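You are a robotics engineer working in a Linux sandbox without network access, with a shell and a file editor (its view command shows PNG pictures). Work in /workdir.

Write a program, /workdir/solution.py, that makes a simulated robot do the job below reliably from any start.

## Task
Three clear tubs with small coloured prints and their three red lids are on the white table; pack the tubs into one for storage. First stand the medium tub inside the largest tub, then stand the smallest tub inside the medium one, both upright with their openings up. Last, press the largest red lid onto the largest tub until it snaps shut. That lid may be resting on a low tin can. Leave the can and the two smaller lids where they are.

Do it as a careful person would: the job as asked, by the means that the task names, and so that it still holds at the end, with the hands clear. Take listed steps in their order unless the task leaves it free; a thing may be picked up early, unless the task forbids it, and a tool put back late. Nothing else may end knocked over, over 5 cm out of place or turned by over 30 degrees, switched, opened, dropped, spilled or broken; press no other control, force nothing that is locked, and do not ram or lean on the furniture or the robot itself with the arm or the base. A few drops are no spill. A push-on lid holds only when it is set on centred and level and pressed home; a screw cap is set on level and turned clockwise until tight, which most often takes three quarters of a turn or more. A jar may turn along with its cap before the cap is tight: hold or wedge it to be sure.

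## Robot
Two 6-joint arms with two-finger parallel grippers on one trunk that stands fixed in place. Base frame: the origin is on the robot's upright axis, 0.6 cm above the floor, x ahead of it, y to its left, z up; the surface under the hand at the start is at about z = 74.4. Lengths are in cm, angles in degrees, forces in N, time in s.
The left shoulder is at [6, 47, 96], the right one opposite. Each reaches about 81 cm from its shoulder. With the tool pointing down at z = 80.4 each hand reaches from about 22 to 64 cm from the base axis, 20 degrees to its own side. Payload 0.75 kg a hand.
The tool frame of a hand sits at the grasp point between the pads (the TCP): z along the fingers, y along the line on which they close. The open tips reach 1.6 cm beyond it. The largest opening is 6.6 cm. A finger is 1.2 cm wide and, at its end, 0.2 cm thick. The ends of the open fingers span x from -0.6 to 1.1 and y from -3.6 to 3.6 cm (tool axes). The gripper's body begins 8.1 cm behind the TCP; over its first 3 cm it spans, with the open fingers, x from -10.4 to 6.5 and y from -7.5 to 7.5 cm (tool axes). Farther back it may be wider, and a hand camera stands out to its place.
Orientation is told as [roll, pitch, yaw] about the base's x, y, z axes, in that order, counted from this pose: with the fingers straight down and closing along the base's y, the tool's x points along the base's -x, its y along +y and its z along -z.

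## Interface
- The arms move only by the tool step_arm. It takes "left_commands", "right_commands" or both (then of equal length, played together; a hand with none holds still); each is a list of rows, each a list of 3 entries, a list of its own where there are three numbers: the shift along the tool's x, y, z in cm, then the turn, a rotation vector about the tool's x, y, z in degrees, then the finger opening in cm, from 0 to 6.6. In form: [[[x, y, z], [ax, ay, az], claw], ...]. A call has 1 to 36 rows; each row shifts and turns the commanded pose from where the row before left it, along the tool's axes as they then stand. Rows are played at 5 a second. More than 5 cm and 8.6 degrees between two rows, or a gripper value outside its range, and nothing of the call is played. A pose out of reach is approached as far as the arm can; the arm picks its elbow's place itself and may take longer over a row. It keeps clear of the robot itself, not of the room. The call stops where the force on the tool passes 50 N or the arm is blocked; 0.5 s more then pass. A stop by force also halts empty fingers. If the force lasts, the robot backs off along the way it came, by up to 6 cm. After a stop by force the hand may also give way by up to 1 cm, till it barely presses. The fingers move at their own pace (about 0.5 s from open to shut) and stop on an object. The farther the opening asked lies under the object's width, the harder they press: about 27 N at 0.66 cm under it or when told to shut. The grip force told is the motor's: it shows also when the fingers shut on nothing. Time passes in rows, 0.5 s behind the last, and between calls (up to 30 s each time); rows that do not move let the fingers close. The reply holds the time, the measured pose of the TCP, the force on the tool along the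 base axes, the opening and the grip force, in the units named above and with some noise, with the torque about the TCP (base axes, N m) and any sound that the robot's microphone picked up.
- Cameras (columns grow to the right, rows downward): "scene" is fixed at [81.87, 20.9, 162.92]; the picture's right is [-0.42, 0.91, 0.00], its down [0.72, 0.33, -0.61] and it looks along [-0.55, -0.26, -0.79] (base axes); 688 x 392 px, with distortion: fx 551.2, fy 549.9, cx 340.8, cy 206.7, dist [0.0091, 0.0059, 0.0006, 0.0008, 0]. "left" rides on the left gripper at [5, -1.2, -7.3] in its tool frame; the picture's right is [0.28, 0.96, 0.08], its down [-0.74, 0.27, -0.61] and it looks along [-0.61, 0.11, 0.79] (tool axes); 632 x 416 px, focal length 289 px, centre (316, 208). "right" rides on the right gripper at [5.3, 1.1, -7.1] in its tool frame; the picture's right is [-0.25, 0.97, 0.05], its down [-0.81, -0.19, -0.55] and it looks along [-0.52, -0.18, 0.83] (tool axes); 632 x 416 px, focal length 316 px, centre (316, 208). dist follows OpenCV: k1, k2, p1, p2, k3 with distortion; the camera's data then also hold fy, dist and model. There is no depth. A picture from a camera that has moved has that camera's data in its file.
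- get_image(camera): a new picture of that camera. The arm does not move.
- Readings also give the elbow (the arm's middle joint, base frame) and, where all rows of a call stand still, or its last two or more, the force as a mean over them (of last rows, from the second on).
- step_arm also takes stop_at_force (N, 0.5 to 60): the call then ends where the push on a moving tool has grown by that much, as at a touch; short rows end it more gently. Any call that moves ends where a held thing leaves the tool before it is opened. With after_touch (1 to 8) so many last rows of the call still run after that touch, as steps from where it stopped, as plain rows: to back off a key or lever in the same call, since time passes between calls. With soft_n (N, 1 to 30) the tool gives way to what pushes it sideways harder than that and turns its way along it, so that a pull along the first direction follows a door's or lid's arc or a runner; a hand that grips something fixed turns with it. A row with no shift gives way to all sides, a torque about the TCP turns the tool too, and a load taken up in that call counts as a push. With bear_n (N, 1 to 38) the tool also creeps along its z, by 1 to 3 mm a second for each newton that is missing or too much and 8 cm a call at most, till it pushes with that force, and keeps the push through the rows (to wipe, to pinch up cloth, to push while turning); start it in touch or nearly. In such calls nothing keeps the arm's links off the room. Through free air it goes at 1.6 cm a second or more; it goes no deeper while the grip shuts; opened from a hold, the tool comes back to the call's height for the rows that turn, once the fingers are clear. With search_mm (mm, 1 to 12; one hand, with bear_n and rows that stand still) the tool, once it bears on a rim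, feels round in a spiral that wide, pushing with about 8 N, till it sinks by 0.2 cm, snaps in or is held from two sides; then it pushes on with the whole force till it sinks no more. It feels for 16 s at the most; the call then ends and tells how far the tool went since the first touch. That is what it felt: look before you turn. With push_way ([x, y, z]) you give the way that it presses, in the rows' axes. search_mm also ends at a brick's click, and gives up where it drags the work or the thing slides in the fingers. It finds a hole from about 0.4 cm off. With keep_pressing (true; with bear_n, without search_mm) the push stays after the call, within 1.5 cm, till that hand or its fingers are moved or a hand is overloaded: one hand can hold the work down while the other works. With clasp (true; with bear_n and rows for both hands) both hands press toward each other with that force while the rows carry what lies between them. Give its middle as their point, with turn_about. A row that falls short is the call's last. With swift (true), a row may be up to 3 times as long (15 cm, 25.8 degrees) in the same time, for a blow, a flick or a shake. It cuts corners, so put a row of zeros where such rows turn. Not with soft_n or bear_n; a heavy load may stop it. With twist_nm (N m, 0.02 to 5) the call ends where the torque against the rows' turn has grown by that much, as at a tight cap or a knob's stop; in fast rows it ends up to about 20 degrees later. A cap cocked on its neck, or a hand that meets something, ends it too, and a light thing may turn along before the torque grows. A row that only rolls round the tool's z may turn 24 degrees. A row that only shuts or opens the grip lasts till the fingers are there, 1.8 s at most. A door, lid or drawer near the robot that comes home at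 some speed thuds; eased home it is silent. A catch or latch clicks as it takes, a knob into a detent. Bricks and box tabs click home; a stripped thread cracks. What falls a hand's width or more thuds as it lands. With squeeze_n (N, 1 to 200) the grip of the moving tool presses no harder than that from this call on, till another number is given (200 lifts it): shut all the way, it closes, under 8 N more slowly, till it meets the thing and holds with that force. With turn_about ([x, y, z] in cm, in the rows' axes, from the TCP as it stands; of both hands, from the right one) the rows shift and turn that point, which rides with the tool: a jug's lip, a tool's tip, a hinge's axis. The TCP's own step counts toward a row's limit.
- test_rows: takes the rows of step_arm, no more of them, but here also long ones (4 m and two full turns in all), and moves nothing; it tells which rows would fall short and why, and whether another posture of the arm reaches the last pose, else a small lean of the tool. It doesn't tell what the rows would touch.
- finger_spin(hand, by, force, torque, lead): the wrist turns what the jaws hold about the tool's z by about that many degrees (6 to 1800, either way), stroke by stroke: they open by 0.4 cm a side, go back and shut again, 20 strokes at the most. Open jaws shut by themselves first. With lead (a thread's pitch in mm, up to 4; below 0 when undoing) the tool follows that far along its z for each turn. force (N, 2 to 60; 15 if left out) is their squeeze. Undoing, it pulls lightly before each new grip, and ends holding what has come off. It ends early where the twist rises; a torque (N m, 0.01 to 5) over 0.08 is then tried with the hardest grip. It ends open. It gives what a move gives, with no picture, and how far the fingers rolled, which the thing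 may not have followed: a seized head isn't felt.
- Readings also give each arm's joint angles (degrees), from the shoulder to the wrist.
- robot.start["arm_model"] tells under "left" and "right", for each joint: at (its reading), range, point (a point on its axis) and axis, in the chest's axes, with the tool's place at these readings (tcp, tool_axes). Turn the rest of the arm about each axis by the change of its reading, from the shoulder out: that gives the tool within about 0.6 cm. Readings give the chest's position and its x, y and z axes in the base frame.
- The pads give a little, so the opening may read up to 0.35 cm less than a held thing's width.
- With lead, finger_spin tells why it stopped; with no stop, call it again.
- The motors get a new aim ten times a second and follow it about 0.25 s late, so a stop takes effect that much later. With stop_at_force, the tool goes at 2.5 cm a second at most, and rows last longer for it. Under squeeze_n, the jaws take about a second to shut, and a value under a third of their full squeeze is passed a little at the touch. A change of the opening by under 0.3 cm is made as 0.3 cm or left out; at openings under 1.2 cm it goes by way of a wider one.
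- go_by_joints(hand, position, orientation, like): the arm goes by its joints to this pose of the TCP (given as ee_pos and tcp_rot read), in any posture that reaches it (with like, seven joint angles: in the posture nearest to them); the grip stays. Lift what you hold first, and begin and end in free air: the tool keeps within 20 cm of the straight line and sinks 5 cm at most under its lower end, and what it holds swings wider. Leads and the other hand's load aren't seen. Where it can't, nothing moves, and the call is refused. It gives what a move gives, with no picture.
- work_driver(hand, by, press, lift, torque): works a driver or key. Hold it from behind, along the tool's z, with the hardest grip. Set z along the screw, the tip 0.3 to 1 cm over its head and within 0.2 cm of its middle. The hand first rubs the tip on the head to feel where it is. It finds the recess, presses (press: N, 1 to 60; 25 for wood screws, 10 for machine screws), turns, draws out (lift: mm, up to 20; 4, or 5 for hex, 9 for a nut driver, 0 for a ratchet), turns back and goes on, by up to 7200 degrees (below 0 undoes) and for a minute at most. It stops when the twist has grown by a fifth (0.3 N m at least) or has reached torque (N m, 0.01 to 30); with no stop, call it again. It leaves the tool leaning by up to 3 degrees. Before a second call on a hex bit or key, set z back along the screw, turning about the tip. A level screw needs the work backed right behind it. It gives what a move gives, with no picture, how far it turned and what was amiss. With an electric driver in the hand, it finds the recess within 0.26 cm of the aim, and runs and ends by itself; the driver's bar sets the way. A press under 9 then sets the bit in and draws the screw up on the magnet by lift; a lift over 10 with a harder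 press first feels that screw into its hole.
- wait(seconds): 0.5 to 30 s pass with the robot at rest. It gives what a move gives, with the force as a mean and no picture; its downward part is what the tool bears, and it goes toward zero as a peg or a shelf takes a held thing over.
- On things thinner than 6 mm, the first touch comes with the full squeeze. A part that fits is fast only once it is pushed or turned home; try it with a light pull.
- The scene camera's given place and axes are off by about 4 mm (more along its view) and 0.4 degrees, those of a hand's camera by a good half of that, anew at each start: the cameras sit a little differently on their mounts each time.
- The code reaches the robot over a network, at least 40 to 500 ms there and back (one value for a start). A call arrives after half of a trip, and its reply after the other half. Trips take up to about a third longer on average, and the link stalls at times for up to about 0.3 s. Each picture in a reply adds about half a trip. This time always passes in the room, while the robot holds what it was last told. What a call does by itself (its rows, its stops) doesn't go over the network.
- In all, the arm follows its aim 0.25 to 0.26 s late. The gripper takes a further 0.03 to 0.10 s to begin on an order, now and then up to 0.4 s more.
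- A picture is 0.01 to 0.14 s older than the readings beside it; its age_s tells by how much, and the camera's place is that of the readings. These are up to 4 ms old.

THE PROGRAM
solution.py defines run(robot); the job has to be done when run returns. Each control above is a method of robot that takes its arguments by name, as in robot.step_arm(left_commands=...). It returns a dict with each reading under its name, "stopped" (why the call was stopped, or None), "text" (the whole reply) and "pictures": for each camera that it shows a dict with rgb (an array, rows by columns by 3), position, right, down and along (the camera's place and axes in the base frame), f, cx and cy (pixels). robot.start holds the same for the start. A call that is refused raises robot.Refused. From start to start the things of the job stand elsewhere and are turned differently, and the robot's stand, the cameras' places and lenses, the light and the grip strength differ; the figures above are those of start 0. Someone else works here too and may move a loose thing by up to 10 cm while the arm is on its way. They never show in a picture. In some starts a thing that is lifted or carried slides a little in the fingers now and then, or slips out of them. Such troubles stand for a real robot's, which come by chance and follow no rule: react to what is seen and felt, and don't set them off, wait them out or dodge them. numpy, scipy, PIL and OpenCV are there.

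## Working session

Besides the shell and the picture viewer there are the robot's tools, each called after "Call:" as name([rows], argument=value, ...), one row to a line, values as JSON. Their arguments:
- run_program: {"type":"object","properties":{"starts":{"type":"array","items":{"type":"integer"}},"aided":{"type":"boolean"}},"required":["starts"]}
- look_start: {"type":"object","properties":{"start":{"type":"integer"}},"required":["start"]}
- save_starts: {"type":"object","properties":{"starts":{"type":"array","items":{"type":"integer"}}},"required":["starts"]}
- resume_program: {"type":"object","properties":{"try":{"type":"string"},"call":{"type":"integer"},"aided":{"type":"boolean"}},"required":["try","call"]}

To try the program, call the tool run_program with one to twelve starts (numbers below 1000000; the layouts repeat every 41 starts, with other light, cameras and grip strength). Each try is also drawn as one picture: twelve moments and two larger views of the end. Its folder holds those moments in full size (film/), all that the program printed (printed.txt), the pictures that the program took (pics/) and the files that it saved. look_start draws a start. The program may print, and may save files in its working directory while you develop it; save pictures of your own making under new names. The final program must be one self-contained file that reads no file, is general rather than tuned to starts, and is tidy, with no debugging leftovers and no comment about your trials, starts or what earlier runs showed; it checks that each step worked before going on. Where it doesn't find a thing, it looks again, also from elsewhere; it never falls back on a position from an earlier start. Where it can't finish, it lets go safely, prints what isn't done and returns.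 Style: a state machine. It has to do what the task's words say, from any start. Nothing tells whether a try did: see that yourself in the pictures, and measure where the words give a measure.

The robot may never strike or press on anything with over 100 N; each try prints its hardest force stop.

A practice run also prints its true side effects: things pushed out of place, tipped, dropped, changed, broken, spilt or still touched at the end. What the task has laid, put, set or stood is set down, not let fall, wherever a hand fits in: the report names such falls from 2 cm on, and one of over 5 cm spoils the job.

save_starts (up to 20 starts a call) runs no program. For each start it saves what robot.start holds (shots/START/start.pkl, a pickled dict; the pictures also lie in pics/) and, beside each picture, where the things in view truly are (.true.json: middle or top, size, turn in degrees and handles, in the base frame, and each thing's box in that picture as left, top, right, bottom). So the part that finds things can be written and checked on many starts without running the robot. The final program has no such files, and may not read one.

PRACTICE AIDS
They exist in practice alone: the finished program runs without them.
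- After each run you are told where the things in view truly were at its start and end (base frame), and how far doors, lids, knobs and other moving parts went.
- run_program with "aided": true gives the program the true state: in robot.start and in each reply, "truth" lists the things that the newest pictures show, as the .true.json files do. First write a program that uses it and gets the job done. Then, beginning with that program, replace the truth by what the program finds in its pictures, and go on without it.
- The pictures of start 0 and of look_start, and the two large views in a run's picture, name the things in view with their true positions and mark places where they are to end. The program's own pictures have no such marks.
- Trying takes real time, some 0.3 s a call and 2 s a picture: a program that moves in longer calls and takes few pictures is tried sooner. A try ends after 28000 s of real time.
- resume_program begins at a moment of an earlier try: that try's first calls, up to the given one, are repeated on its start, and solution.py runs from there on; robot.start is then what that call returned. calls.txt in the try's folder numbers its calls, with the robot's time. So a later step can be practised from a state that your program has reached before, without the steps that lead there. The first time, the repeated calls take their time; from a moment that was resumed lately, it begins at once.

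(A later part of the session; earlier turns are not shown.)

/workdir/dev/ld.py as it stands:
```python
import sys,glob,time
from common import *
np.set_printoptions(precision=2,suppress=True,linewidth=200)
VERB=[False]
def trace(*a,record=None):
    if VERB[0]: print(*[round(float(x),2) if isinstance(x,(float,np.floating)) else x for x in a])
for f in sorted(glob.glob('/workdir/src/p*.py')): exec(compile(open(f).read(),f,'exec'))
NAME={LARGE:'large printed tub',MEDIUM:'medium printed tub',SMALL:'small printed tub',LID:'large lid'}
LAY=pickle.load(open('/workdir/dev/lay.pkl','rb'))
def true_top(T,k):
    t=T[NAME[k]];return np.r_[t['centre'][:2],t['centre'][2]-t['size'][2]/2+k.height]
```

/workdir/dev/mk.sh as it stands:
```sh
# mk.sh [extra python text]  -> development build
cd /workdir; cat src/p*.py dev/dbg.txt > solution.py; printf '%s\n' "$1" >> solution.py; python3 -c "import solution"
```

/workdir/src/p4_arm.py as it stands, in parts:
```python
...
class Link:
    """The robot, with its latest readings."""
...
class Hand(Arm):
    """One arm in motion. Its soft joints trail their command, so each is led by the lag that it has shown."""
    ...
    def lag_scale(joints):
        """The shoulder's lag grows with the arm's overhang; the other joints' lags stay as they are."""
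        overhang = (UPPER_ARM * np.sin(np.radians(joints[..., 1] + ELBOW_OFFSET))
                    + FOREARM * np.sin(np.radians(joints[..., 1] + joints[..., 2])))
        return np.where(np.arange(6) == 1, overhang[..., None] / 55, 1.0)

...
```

```bash
cd /workdir/dev; python3 c4.py 1 3 014_start5:12,17,22,23,38,45; cd ..; grep -E "grip " runs/014*/trace.txt | awk -F'[][]' '{print substr($1,10,7), substr($1,length($1)-5), $3}' | tr '\n' ';' | cut -c1-2500;  awk '/STATE nest/{n++} n==2' runs/014_start5/trace.txt | grep -E "held|move|grip" | head -16 | cut -c1-200
```

```text
start0/ p 0.0   w 0.31 27.2;start0/ p 1.0   w 1.04 0.0;start0/ p 0.0   w 0.33 26.8;start0/ p 1.0   w 0.96 0.1;start0/ p 0.0   w 0.76 27.1;start0/ p 2.5   w 2.46 0.1;start0/ p 0.0   w 0.8 26.7;start0/ p 2.5   w 2.46 0.0;start0/ p 2.5   w 2.46 0.1;start0/ p 0.0   w 0.82 26.6;start0/ p 1.5   w 1.5 0.0;start0/ p 1.5   w 1.5 0.0;start0/ p 0.0   w 0.0 20.9;start0/ p 1.5   w 1.5 0.0;start1/ p 0.0   w 0.27 32.7;start1/ p 1.0   w 0.95 0.0;start1/ p 0.0   w 0.31 33.1;start1/ p 1.0   w 1.02 0.0;start1/ p 0.0   w 0.71 33.2;start1/ p 2.2   w 2.18 0.1;start10 p 0.0   w 0.34 27.5;start10 p 1.0   w 1.01 0.1;start10 p 0.0   w 0.29 27.5;start10 p 1.0   w 0.91 0.1;start10 p 0.0   w 0.7 26.8;start10 p 2.2   w 2.24 0.1;start10 p 1.5   w 1.52 0.1;start10 p 0.0   w 0.0 21.4;start10 p 1.5   w 1.5 0.0;start10 p 0.0   w 0.76 27.0;start10 p 1.5   w 1.5 0.1;start12 p 0.0   w 0.32 22.3;start12 p 2.5   w 2.48 0.0;start12 p 0.0   w 0.32 22.5;start12 p 1.0   w 0.98 0.1;start12 p 0.0   w 0.32 21.4;start12 p 1.0   w 1.01 0.1;start12 p 0.0   w 0.7 21.8;start12 p 2.2   w 2.2 0.0;start12 p 1.5   w 1.5 0.1;start12 p 0.0   w 0.7 22.2;start12 p 2.2   w 2.17 0.0;start12 p 1.5   w 1.54 0.1;start12 p 0.0   w 0.73 21.8;start12 p 2.5   w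 2.52 0.1;start12 p 2.5   w 2.52 0.1;start3/ p 0.0   w 0.3 33.3;start3/ p 3.0   w 3.0 0.1;start3/ p 0.0   w 0.32 33.1;start3/ p 1.0   w 1.0 0.1;start3/ p 0.0   w 0.3 32.9;start3/ p 1.0   w 0.92 0.0;start3/ p 0.0   w 0.81 33.3;start3/ p 2.2   w 2.19 0.0;start3/ p 1.5   w 1.54 0.1;start3/ p 0.0   w 0.0 24.5;start3/ p 1.5   w 1.51 0.0;start5/ p 0.0   w 0.34 32.3;start5/ p 1.0   w 1.05 0.0;start5/ p 0.0   w 0.27 33.2;start5/ p 1.0   w 1.05 0.1;start5/ p 0.0   w 0.31 33.3;start5/ p 1.0   w 0.92 0.0;start5/ p 0.0   w 0.71 33.0;start5/ p 2.2   w 2.14 0.0;
  move right [ 51.58 -49.3   89.38] err [-0.03  0.02 -0.11] lag [ 0.06 -0.24 -0.89  0.02  0.44 -0.26] way [ 1.  1. -1. -1.  1.  1.] F [-17.4   0.2  -1.6] w 0.24 j4 88
  held (([ 0.03, -0.11,  0.32]), ([0.22, 2.71, 0.06])) | true [52.7, -46.0] 88.6 tilt 2
  move right [ 49.53 -54.76  89.59] err [-0.1   0.06  0.11] lag [-0.24 -2.38 -0.19 -0.03 -0.09 -0.17] way [-1. -1.  1. -0. -1. -1.] F [17.9 -2.2 -1.8] w 0.24 j4 92
  held (([ 0.04, -0.1 ,  0.35]), ([0.46, 2.77, 0.07])) | true [50.7, -51.5] 88.7 tilt 1
  move right [ 49.77 -54.64  88.92] err [ 0.07 -0.04  0.11] lag [ 0.16 -0.05 -0.85  0.1   0.09  0.12] way [ 1.  1. -1.  1. -1.  1.] F [-9.6  1.8  2.8] w 0.24 j4 93
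  move right [ 49.69 -54.64  83.89] err [-0.01 -0.04 -0.02] lag [ 0.04 -0.13 -0.09  0.02  0.05  0.21] way [ 0.  1.  1. -0. -1.  1.] F [ 3.2 -2.   6.8] w 0.24 j4 96
  held (([ 0.03, -0.09,  0.36]), ([0.94, 3.15, 0.09])) | true [50.9, -51.4] 83.0 tilt 1
  move right [ 49.67 -54.65  82.02] err [-0.03 -0.05 -0.09] lag [ 0.08 -0.23 -0.07  0.01  0.04  0.17] way [ 0.  1.  1. -0. -1.  1.] F [ 2.3 -0.8  5.5] w 0.24 j4 97
  held (([ 0.35, -0.01, -0.41]), ([-4.07, -3.07,  0.23])) | true [50.8, -51.5] 81.1 tilt 1
  grip 1.0 [ 49.59 -54.62  81.97] w 1.05 0.1
  move right [ 49.55 -54.6   85.44] err [-0.04  0.02 -0.03] lag [-0.07 -2.44 -1.06  0.06  0.59 -0.14] way [ 0. -1. -1. -0.  1.  0.] F [-1.1  0.2 -8.9] w 1.05 j4 95
  move right [ 48.44 -52.25  91.48] err [-0.09  0.08  0.05] lag [ 0.01 -2.28 -1.05  0.11  0.32 -0.17] way [ 1. -1. -1. -0.  1.  1.] F [ 2.   0.4 -8.2] w 6.56 j4 94
  move right [ 29.96 -46.94 108.05] err [-0.03  0.06  0.03] lag [-0.22 -1.33  0.02  0.04  0.24 -0.29] way [ 0. -1.  1.  0.  1.  0.] F [11.9  0.6  5.4] w 6.6 j4 109
  move right [ 37.58 -54.13  91.05] err [-0.16  0.07 -0.04] lag [-0.23  0.15 -1.43 -0.16  0.19 -0.5 ] way [-1.  1. -1. -1. -1. -1.] F [-12.1   3.3   1.1] w 6.6 j4 114
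  move right [ 37.03 -51.82  86.82] err [-0.2   0.06 -0.12] lag [ 0.01 -0.04 -0.26 -0.2  -0.01  0.09] way [ 1.  1.  1. -1. -1.  1.] F [ 2.7 -1.1  6.4] w 6.6 j4 120
  move right [ 37.36 -50.55  83.47] err [ 0.05 -0.01  0.04] lag [-0.    0.06 -1.12 -0.01  0.13 -0.29] way [ 1.  1. -1. -1. -1.  1.] F [-11.7  -0.9   3.2] w 2.99 j4 120
```

View /workdir/dev/t.png

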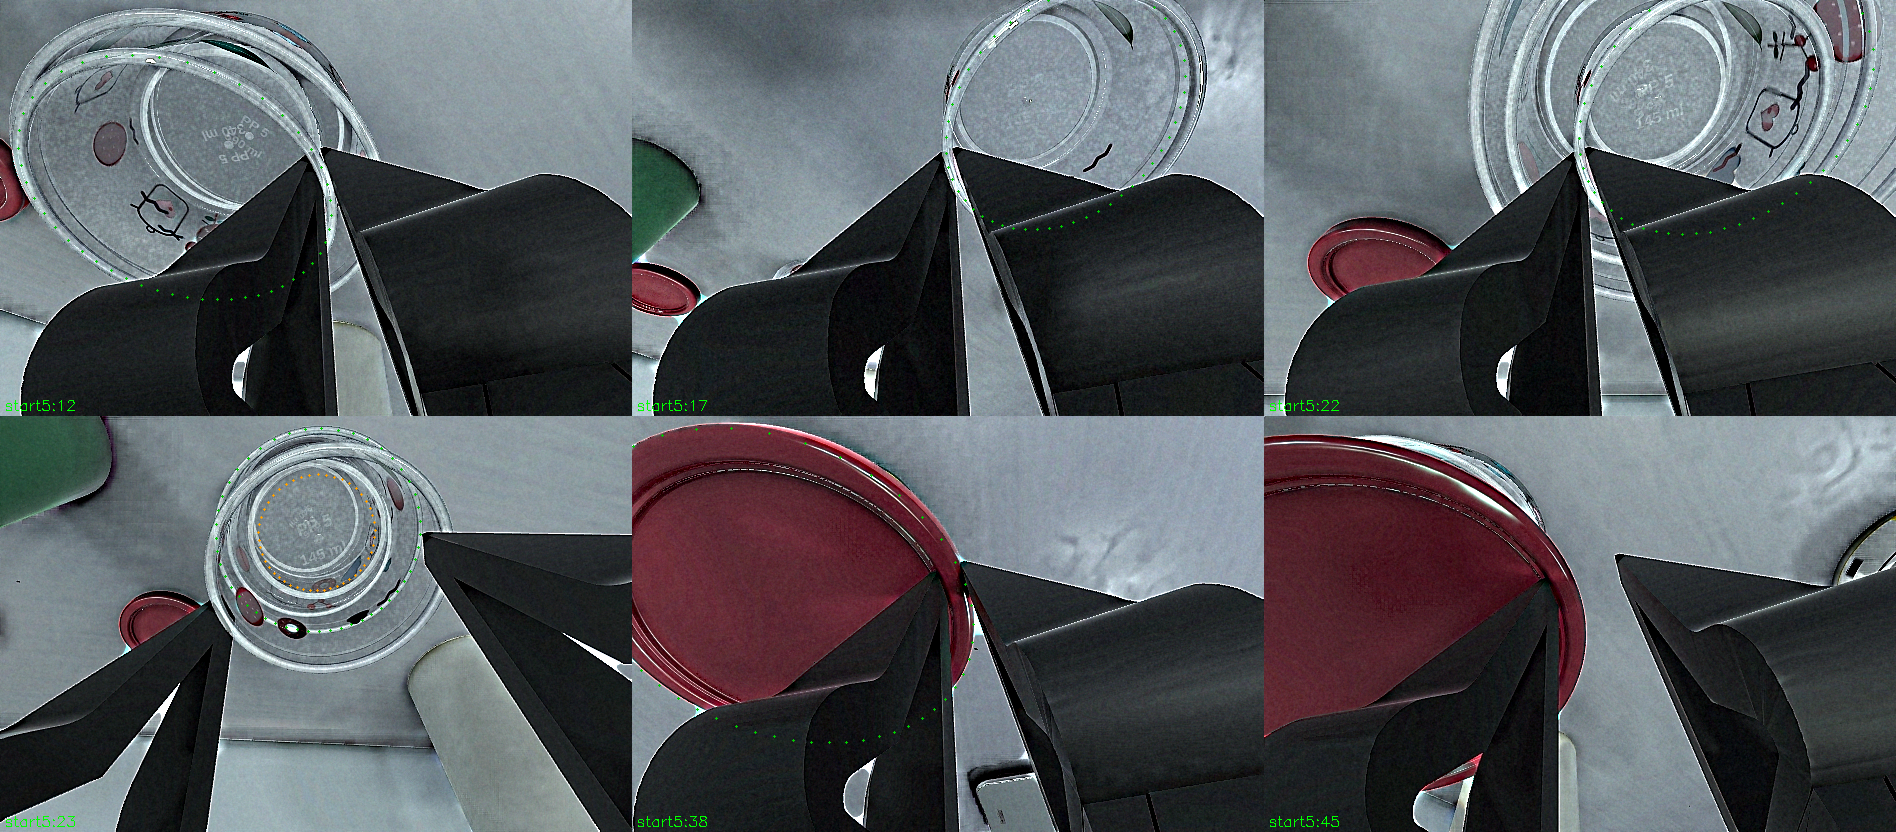

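Call:
resume_program(try="014_start5", call=96, aided=true)

```text
start 5: the program ran to its end; ended at 138 s after 5 calls; force stops 0; side effects: none; picture: runs/015_start5/film.png
truly, at the start (base frame, cm): medium printed tub middle [16.3, -66.5, 78.6], turned 100.0 degrees; tub large top [50.7, -51.4, 76.1], turned 43.0 degrees; small printed tub middle [27.5, -34.4, 78.0], turned 103.0 degrees; tub medium top [16.3, -66.5, 76.1], turned 100.0 degrees; large printed tub middle [50.7, -51.4, 79.2], turned 43.0 degrees; porridge oats box middle [-9.8, -77.3, 86.5], turned -124.0 degrees; washing-up liquid pump middle [34.5, -62.0, 93.7], slid to -0.0 (shut 0.0, open 1.3); large lid middle [52.6, -22.6, 79.7], turned -121.0 degrees; medium lid middle [34.2, -79.9, 76.2], turned -120.0 degrees; washing-up liquid middle [35.5, -61.4, 83.1], turned -58.0 degrees; kitchen scale tare button middle [61.5, 14.8, 77.7], slid to -0.0 (shut 0.0, open 0.2)
truly, at the end (base frame, cm): medium printed tub middle [50.0, -53.3, 78.9], turned -86.0 degrees; tub large top [50.0, -52.9, 76.1], turned 44.0 degrees; small printed tub middle [50.3, -53.7, 78.6], turned 115.0 degrees; tub medium top [50.0, -53.3, 76.4], turned -86.0 degrees; large printed tub middle [50.0, -52.9, 79.2], turned 44.0 degrees; large lid middle [53.1, -22.4, 79.7], turned -115.0 degrees; kitchen scale tare button middle [61.5, 14.8, 77.7], slid to -0.0 (shut 0.0, open 0.2); kitchen scale middle [71.4, 12.4, 76.7], turned -137.0 degrees
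truly, parts that move: washing-up liquid pump slides from 0 (shut) to 13 (open) mm: -0 at the start, -0 to -0 on the way, -0 at the end; kitchen scale tare button slides from 0 (shut) to 2 (open) mm: -0 at the start, -0 to -0 on the way, -0 at the end
```

```bash
cd /workdir; for s in 0 1 3 5 10 12; do echo -n "$s: "; grep -E "  move|STATE (nest|lay)" runs/014_start$s/trace.txt | sed -E 's/.* w ([0-9.]+) j4.*/\1/; s/STATE ([a-z]+).*/\1/' | awk '$1<0.9 || $1 ~ /[a-z]/ {printf "%s ", $1; p=1; next} p {printf "| "; p=0}'; echo; done; cat runs/015_start5/trace.txt | cut -c1-100; sed -n '/STATE grasp/,/STATE carry/p' runs/014_start3/trace.txt | grep -v "cand\|found\|view" | head -40 | cut -c1-190
```

```text
0: 0.24 0.24 nest 0.24 0.24 0.24 0.24 0.24 | 0.31 0.31 nest 0.31 0.28 0.28 0.28 0.28 | 0.76 0.76 0.76 | 0.8 0.8 lay 0.8 0.77 0.77 | 0.82 0.82 lay 0.82 | 
1: 0.27 0.27 nest 0.27 0.27 0.27 0.27 0.27 | 0.31 0.22 nest 0.22 0.22 0.22 0.22 0.22 | 0.71 0.7 lay 0.7 0.7 0.7 0.7 0.7 0.7 0.7 0.7 | 0.0 0.0 0.0 | 
3: 0.0 | 0.3 0.3 nest 0.3 0.3 0.3 0.3 0.3 | 0.27 0.27 nest 0.27 0.27 0.27 0.27 0.27 | 0.81 0.81 lay 0.81 0.81 0.81 0.81 0.81 0.81 0.81 0.81 0.81 | 0.0 0.0 | 
5: 0.24 0.24 nest 0.24 0.24 0.24 0.24 0.24 | 0.24 0.24 nest 0.24 0.24 0.24 0.24 0.24 | 0.27 0.27 nest 0.27 0.27 0.27 0.27 0.27 | 0.71 0.71 lay 0.71 0.71 0.71 0.71 0.71 0.71 0.68 | 
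10: 0.3 0.3 nest 0.3 0.3 0.3 0.3 0.3 | 0.27 0.25 nest 0.27 0.25 0.25 0.25 0.27 | 0.7 0.7 lay 0.7 0.7 0.7 0.7 0.68 0.68 0.65 | 0.0 0.0 | 
12: 0.28 0.28 0.28 | 0.28 0.28 nest 0.28 0.28 0.28 0.28 0.28 | 0.32 0.32 nest 0.32 0.32 0.32 0.32 0.32 | 0.7 0.7 lay 0.7 0.7 0.7 0.7 0.7 0.73 0.73 0.73 | 0.0 0.0 | 0.7 0.7 lay 0.7 0.7 0.7 0.7 0.66 0.7 0.7 | 0.0 0.0 | 0.73 0.73 lay 0.73 0.7 0.7 0.7 0.7 | 
  view 0
| true [53.0, -22.4] 80.3 tilt 1
  grip 2.2 [ 49.18 -18.4   81.27] w 2.21 0.1
  view 1
| true [53.1, -22.4] 80.2 tilt 0
  move right [ 49.21 -18.39  84.23] err [ 0.03  0.01 -0.04] lag [-0.01 -2.78 -0.36  0.08 -0.06 -0.18
  view 2
| true [53.1, -22.4] 80.2 tilt 0
STATE grasp 22.1
  move left [40.1  -4.   80.41] err [ 0.12 -0.09  0.12] lag [-0.02 -0.48  0.22 -0.07 -0.2   0.07] way [-0.  1.  1. -1. -1.  1.] F [ 4.9 -5.2  4.3] w 3.0 j4 53
  grip 0.0 [40.09 -3.98 80.32] w 0.3 33.3
  TEXT stopped in row 10 (left hand): the held thing left the tool; the commanded pose is now the measured one
SETBACK grasp the left arm stopped in row 10 (left hand): the held thing left the tool; the commanded pose is now the measured one
STATE recover 28.6
STATE plan 28.6
STATE survey 28.6
  route 1 [ 0. 24. 32.  0.  0.  0.]
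  move left [ 29.51  47.18 108.13] err [-0.49  0.18  0.12] lag [-1.5  -0.2  -0.55  1.58  0.48 -1.77] way [ 1. -1.  1.  0.  1. -1.] F [12.  -0.1  5.8] w 0.0 j4 109
  lead medium tub [39.2 -3.4 80.5] 1.36 | true [39.0, -3.8] 79.5 tilt 0
STATE plan 35.3
  option left 0.24 10 [0.58 4.68 0.66] [-58.01  54.96   3.95   0.   -10.   -41.99] [41.4 16.2 80.8]
STATE approach 35.3
  route 1 [-52.43  53.88  13.32   0.   -10.   -47.57]
  move left [38.03  0.82 91.14] err [-0.22 -0.05  1.51] lag [ 0.08  1.55 -1.56 -0.04  0.85  0.57] way [-1.  1. -1. -1.  1.  1.] F [-15.5  20.3  -3.8] w 6.59 j4 59
  saw medium tub [39.34 -3.61 79.43] [-0.74 -1.6 ] | true [39.0, -3.8] 79.5 tilt 0
  move left [36.53 -2.13 87.06] err [ 0.47 -0.27  1.12] lag [-0.22  1.12 -1.34  0.02  0.73 -0.2 ] way [-1.  1. -1.  1. -1. -1.] F [-13.8  21.7   0.1] w 6.59 j4 56
  saw medium tub [39.09 -3.73 79.52] [-1.16 -1.35] | true [39.0, -3.8] 79.5 tilt 0
  move left [34.47 -3.59 83.21] err [ 0.13 -0.16  0.53] lag [-0.13  0.67 -0.31 -0.   -0.11 -0.18] way [-1.  1.  0.  1. -1. -1.] F [-7.1 11.1  1.3] w 3.0 j4 57
  saw medium tub [38.94 -3.82 79.57] [-1.52 -0.6 ] | true [39.0, -3.8] 79.5 tilt 0
STATE grasp 47.2
  move left [34.46 -3.88 80.94] err [ 0.29 -0.4   0.74] lag [-0.08  0.49  1.22 -0.44 -0.8   0.34] way [-1.  1.  1. -1. -1.  1.] F [ 3.1 -5.8  5.9] w 3.0 j4 60
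SETBACK grasp the fingers do not get down over the medium tub
STATE recover 49.2
  grip 3.0 [34.46 -3.88 80.93] w 3.0 0.1
  move left [34.45 -4.21 87.43] err [-0.01 -0.33  1.5 ] lag [ 0.12 -1.73 -0.23 -0.2  -0.19 -0.  ] way [ 0. -1. -1.  1.  1. -1.] F [-0.6  3.  -8.6] w 3.0 j4 55
STATE plan 52.8
  option left 0.25 10 [0.58 4.68 0.66] [-58.47  55.18   4.01   0.   -10.   -41.53] [41.4 16.2 80.8]
STATE approach 52.8
  route 1 [-52.93  54.06  13.37   0.   -10.   -47.07]
  move left [37.81 -0.16 90.73] err [-0.18 -0.62  1.04] lag [ 0.53 -1.86  1.   -0.47 -0.09  0.62] way [ 1. -1.  1. -1.  1.  1.] F [ 15.3 -23.7  -1.6] w 6.59 j4 58
  saw medium tub [39.29 -3.66 79.45] [-0.95 -1.74] | true [39.0, -3.8] 79.5 tilt 0
  move left [36.06 -2.11 86.73] err [ 0.07 -0.19  0.78] lag [-0.07  1.1  -0.52 -0.   -0.18 -0.1 ] way [-1.  1. -1.  1. -1. -1.] F [-13.8  22.9  -1.3] w 6.59 j4 56
  saw medium tub [39.1  -3.72 79.52] [-1.25 -1.66] | true [39.0, -3.8] 79.5 tilt 0
  move left [34.32 -3.61 82.83] err [-0.02 -0.17  0.15] lag [ 0.05  1.05 -0.02 -0.11  0.41  0.03] way [-1.  1.  1.  1. -1. -1.] F [ 1.7 -1.6  5.1] w 3.0 j4 57
  saw medium tub [38.89 -3.74 79.54] [-1.11 -0.86] | true [39.0, -3.8] 79.5 tilt 0
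STATE grasp 58.5
  move left [34.16 -3.47 80.42] err [ 0.02 -0.05  0.21] lag [ 0.22  1.17  0.   -0.38  0.23  0.46] way [ 1.  1.  1. -1. -1.  1.] F [ 2.6 -5.7  5. ] w 3.0 j4 60
  grip 0.0 [34.16 -3.38 80.29] w 0.32 33.1
```

Call:
resume_program(try="014_start5", call=106, aided=true)

```text
start 5: the program ran to its end; ended at 154 s after 5 calls; force stops 0; side effects: none; picture: runs/016_start5/film.png
truly, at the start (base frame, cm): medium printed tub middle [16.3, -66.5, 78.6], turned 100.0 degrees; tub large top [50.7, -51.4, 76.1], turned 43.0 degrees; small printed tub middle [27.5, -34.4, 78.0], turned 103.0 degrees; tub medium top [16.3, -66.5, 76.1], turned 100.0 degrees; large printed tub middle [50.7, -51.4, 79.2], turned 43.0 degrees; porridge oats box middle [-9.8, -77.3, 86.5], turned -124.0 degrees; washing-up liquid pump middle [34.5, -62.0, 93.7], slid to -0.0 (shut 0.0, open 1.3); large lid middle [52.6, -22.6, 79.7], turned -121.0 degrees; medium lid middle [34.2, -79.9, 76.2], turned -120.0 degrees; washing-up liquid middle [35.5, -61.4, 83.1], turned -58.0 degrees; kitchen scale tare button middle [61.5, 14.8, 77.7], slid to -0.0 (shut 0.0, open 0.2)
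truly, at the end (base frame, cm): large printed tub middle [49.9, -52.8, 79.2], turned 46.0 degrees; large lid middle [50.4, -53.6, 83.0], turned -144.0 degrees; washing-up liquid middle [35.5, -61.4, 83.1], turned -58.0 degrees; washing-up liquid pump middle [34.5, -62.0, 93.7], slid to -0.0 (shut 0.0, open 1.3); small lid middle [49.0, -68.6, 76.2], turned -114.0 degrees; kitchen roll middle [73.8, -51.8, 87.3], turned 87.0 degrees; can of tuna middle [52.6, -22.6, 77.7], turned -121.0 degrees; medium lid middle [34.2, -79.9, 76.2], turned -120.0 degrees
truly, parts that move: washing-up liquid pump slides from 0 (shut) to 13 (open) mm: -0 at the start, -0 to -0 on the way, -0 at the end; kitchen scale tare button slides from 0 (shut) to 2 (open) mm: -0 at the start, -0 to -0 on the way, -0 at the end
```

```bash
cd /workdir; awk '$2>74 && $2<88' runs/014_start5/calls.txt | awk '{printf "%s:%s:%s ", $1,$2,substr($4,1,1)}'; cat >> dev/dbg.txt <<'EOF'
def mini(robot, side, opening=0):
    h = Hand.__new__(Hand); h.link = Link(robot); h.side = side; h.shoulder = np.array([6, 47 if side == "left" else -47, 96.]); h.camera_shift = np.zeros(3); h.opening = opening
    h.lags = np.array([[-0.18, -2.7, -0.7, -0.1, -0.3, -0.2], [0.18, -0.1, 0.1, 0.1, 0.25, 0.2]]); h.command = h.joints + h.lags[1] * h.lag_scale(h.joints); return h
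EOF
sh dev/mk.sh '
def MAIN(robot):
    k = LID if robot.start["time"] > 120 else SMALL
    h = mini(robot, "right"); o = 2.2 if k is LID else 1.0
    def T(s): h.view(); trace("T", s, h.pose.place, TRUE(k), TRUE(LARGE))
    T("start"); h.grip(o); T("open"); p = h.pose
    h.glide(p.moved(1.2 * UP), .2, True); T("up")
    h.link.call("wait", seconds=3); T("waited")
    h.grip(o + .8); T("wider"); h.grip(o); T("narrower")
    h.link.call("step_arm", right_commands=[[[0,0,-z],[0,0,0],o] for z in (1.5,-1.5,1.5,-1.5,0)]); T("shaken")
    h.link.call("step_arm", right_commands=[[[0,0,0],[0,0,z],o] for z in (5,-8,8,-5,0)]); T("twisted")
    h.grip(0); h.grip(o); T("regrip")
'
```

```text
46:75.0:s 47:75.1:g 48:77.4:s 49:77.4:g 50:78.5:s 51:80.6:s 52:80.7:g 53:82.3:s 54:82.3:g 55:83.6:s 56:85.8:s 57:87.5:s 58:87.5:g 
```

Call:
resume_program(try="014_start5", call=111, aided=true)

```text
start 5: the program ran to its end; ended at 177 s after 18 calls; force stops 0; side effects: the hand isn't clear of tub large/cap; picture: runs/017_start5/film.png
truly, at the start (base frame, cm): medium printed tub middle [16.3, -66.5, 78.6], turned 100.0 degrees; tub large top [50.7, -51.4, 76.1], turned 43.0 degrees; small printed tub middle [27.5, -34.4, 78.0], turned 103.0 degrees; tub medium top [16.3, -66.5, 76.1], turned 100.0 degrees; large printed tub middle [50.7, -51.4, 79.2], turned 43.0 degrees; porridge oats box middle [-9.8, -77.3, 86.5], turned -124.0 degrees; washing-up liquid pump middle [34.5, -62.0, 93.7], slid to -0.0 (shut 0.0, open 1.3); large lid middle [52.6, -22.6, 79.7], turned -121.0 degrees; medium lid middle [34.2, -79.9, 76.2], turned -120.0 degrees; washing-up liquid middle [35.5, -61.4, 83.1], turned -58.0 degrees; kitchen scale tare button middle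 [61.5, 14.8, 77.7], slid to -0.0 (shut 0.0, open 0.2)
truly, at the end (base frame, cm): large printed tub middle [50.2, -52.1, 79.2], turned 42.0 degrees; large lid middle [50.7, -52.2, 83.0], turned -145.0 degrees; washing-up liquid middle [35.5, -61.4, 83.1], turned -58.0 degrees; washing-up liquid pump middle [34.5, -62.0, 93.7], slid to -0.0 (shut 0.0, open 1.3); small lid middle [49.0, -68.6, 76.2], turned -114.0 degrees; kitchen roll middle [73.8, -51.8, 87.3], turned 87.0 degrees; can of tuna middle [52.6, -22.6, 77.7], turned -121.0 degrees; medium lid middle [34.2, -79.9, 76.2], turned -120.0 degrees
truly, parts that move: washing-up liquid pump slides from 0 (shut) to 13 (open) mm: -0 at the start, -0 to -0 on the way, -0 at the end; kitchen scale tare button slides from 0 (shut) to 2 (open) mm: -0 at the start, -0 to -0 on the way, -0 at the end
```

Call:
resume_program(try="014_start5", call=54, aided=true)

```text
start 5: the program ran to its end; ended at 98 s after 18 calls; force stops 0; side effects: the hand isn't clear of tub medium; picture: runs/018_start5/film.png
truly, at the start (base frame, cm): medium printed tub middle [16.3, -66.5, 78.6], turned 100.0 degrees; tub large top [50.7, -51.4, 76.1], turned 43.0 degrees; small printed tub middle [27.5, -34.4, 78.0], turned 103.0 degrees; tub medium top [16.3, -66.5, 76.1], turned 100.0 degrees; large printed tub middle [50.7, -51.4, 79.2], turned 43.0 degrees; porridge oats box middle [-9.8, -77.3, 86.5], turned -124.0 degrees; washing-up liquid pump middle [34.5, -62.0, 93.7], slid to -0.0 (shut 0.0, open 1.3); large lid middle [52.6, -22.6, 79.7], turned -121.0 degrees; medium lid middle [34.2, -79.9, 76.2], turned -120.0 degrees; washing-up liquid middle [35.5, -61.4, 83.1], turned -58.0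 degrees; kitchen scale tare button middle [61.5, 14.8, 77.7], slid to -0.0 (shut 0.0, open 0.2)
truly, at the end (base frame, cm): medium printed tub middle [50.5, -51.9, 78.9], turned -88.0 degrees; tub large top [50.5, -51.5, 76.1], turned 43.0 degrees; small printed tub middle [50.8, -52.4, 78.6], turned 68.0 degrees; tub medium top [50.5, -51.9, 76.4], turned -88.0 degrees; large printed tub middle [50.5, -51.5, 79.2], turned 43.0 degrees; small lid middle [49.0, -68.6, 76.2], turned -114.0 degrees; washing-up liquid middle [35.5, -61.4, 83.1], turned -58.0 degrees; washing-up liquid pump middle [34.5, -62.0, 93.7], slid to -0.0 (shut 0.0, open 1.3); medium lid middle [34.2, -79.9, 76.2], turned -120.0 degrees; large lid middle [52.6, -22.6, 79.7], turned -121.0 degrees
truly, parts that move: washing-up liquid pump slides from 0 (shut) to 13 (open) mm: -0 at the start, -0 to -0 on the way, -0 at the end; kitchen scale tare button slides from 0 (shut) to 2 (open) mm: -0 at the start, -0 to -0 on the way, -0 at the end
```

```bash
cd /workdir; grep -h "^T \|TEXT" runs/017_start5/trace.txt runs/018_start5/trace.txt | cut -c1-150
```

```text
T start [ 48.81 -45.86  84.53] | true [50.2, -51.2] 84.1 tilt 7 | true [50.0, -51.6] 83.0 tilt 7
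T open [ 48.9  -45.98  84.66] | true [50.5, -52.1] 83.6 tilt 1 | true [50.2, -52.0] 82.5 tilt 1
T up [ 48.8  -46.2   85.55] | true [50.7, -52.2] 83.5 tilt 3 | true [50.2, -52.1] 82.5 tilt 0
T waited [ 48.8  -46.2   85.55] | true [50.7, -52.2] 83.5 tilt 3 | true [50.2, -52.1] 82.5 tilt 0
T wider [ 48.77 -46.23  85.55] | true [50.7, -52.2] 83.5 tilt 3 | true [50.2, -52.1] 82.5 tilt 0
T narrower [ 48.78 -46.24  85.57] | true [50.7, -52.2] 83.5 tilt 3 | true [50.2, -52.1] 82.5 tilt 0
T shaken [ 49.17 -46.27  86.56] | true [50.7, -52.2] 83.5 tilt 3 | true [50.2, -52.1] 82.5 tilt 0
T twisted [ 49.32 -46.3   86.49] | true [50.7, -52.2] 83.5 tilt 3 | true [50.2, -52.1] 82.5 tilt 0
T regrip [ 49.32 -46.31  86.49] | true [50.7, -52.2] 83.5 tilt 3 | true [50.2, -52.1] 82.5 tilt 0
T start [ 49.65 -54.65  82.02] | true [50.8, -51.5] 81.1 tilt 1 | true [50.5, -51.5] 82.5 tilt 0
T open [ 49.61 -54.64  81.99] | true [50.6, -51.8] 81.1 tilt 1 | true [50.5, -51.5] 82.5 tilt 0
T up [ 49.77 -54.66  83.11] | true [50.8, -51.8] 82.2 tilt 1 | true [50.5, -51.5] 82.5 tilt 0
T waited [ 49.77 -54.66  83.11] | true [50.8, -51.8] 82.2 tilt 1 | true [50.5, -51.5] 82.5 tilt 0
T wider [ 49.78 -54.66  83.15] | true [50.6, -52.1] 82.2 tilt 1 | true [50.5, -51.5] 82.5 tilt 0
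T narrower [ 49.8  -54.65  83.22] | true [50.8, -51.8] 82.3 tilt 1 | true [50.5, -51.5] 82.5 tilt 0
T shaken [ 50.15 -54.71  84.29] | true [51.3, -51.9] 83.4 tilt 1 | true [50.5, -51.5] 82.5 tilt 0
T twisted [ 50.15 -54.78  84.24] | true [50.8, -52.4] 80.7 tilt 0 | true [50.5, -51.5] 82.5 tilt 0
T regrip [ 50.15 -54.74  84.24] | true [50.8, -52.4] 80.7 tilt 0 | true [50.5, -51.5] 82.5 tilt 0
```

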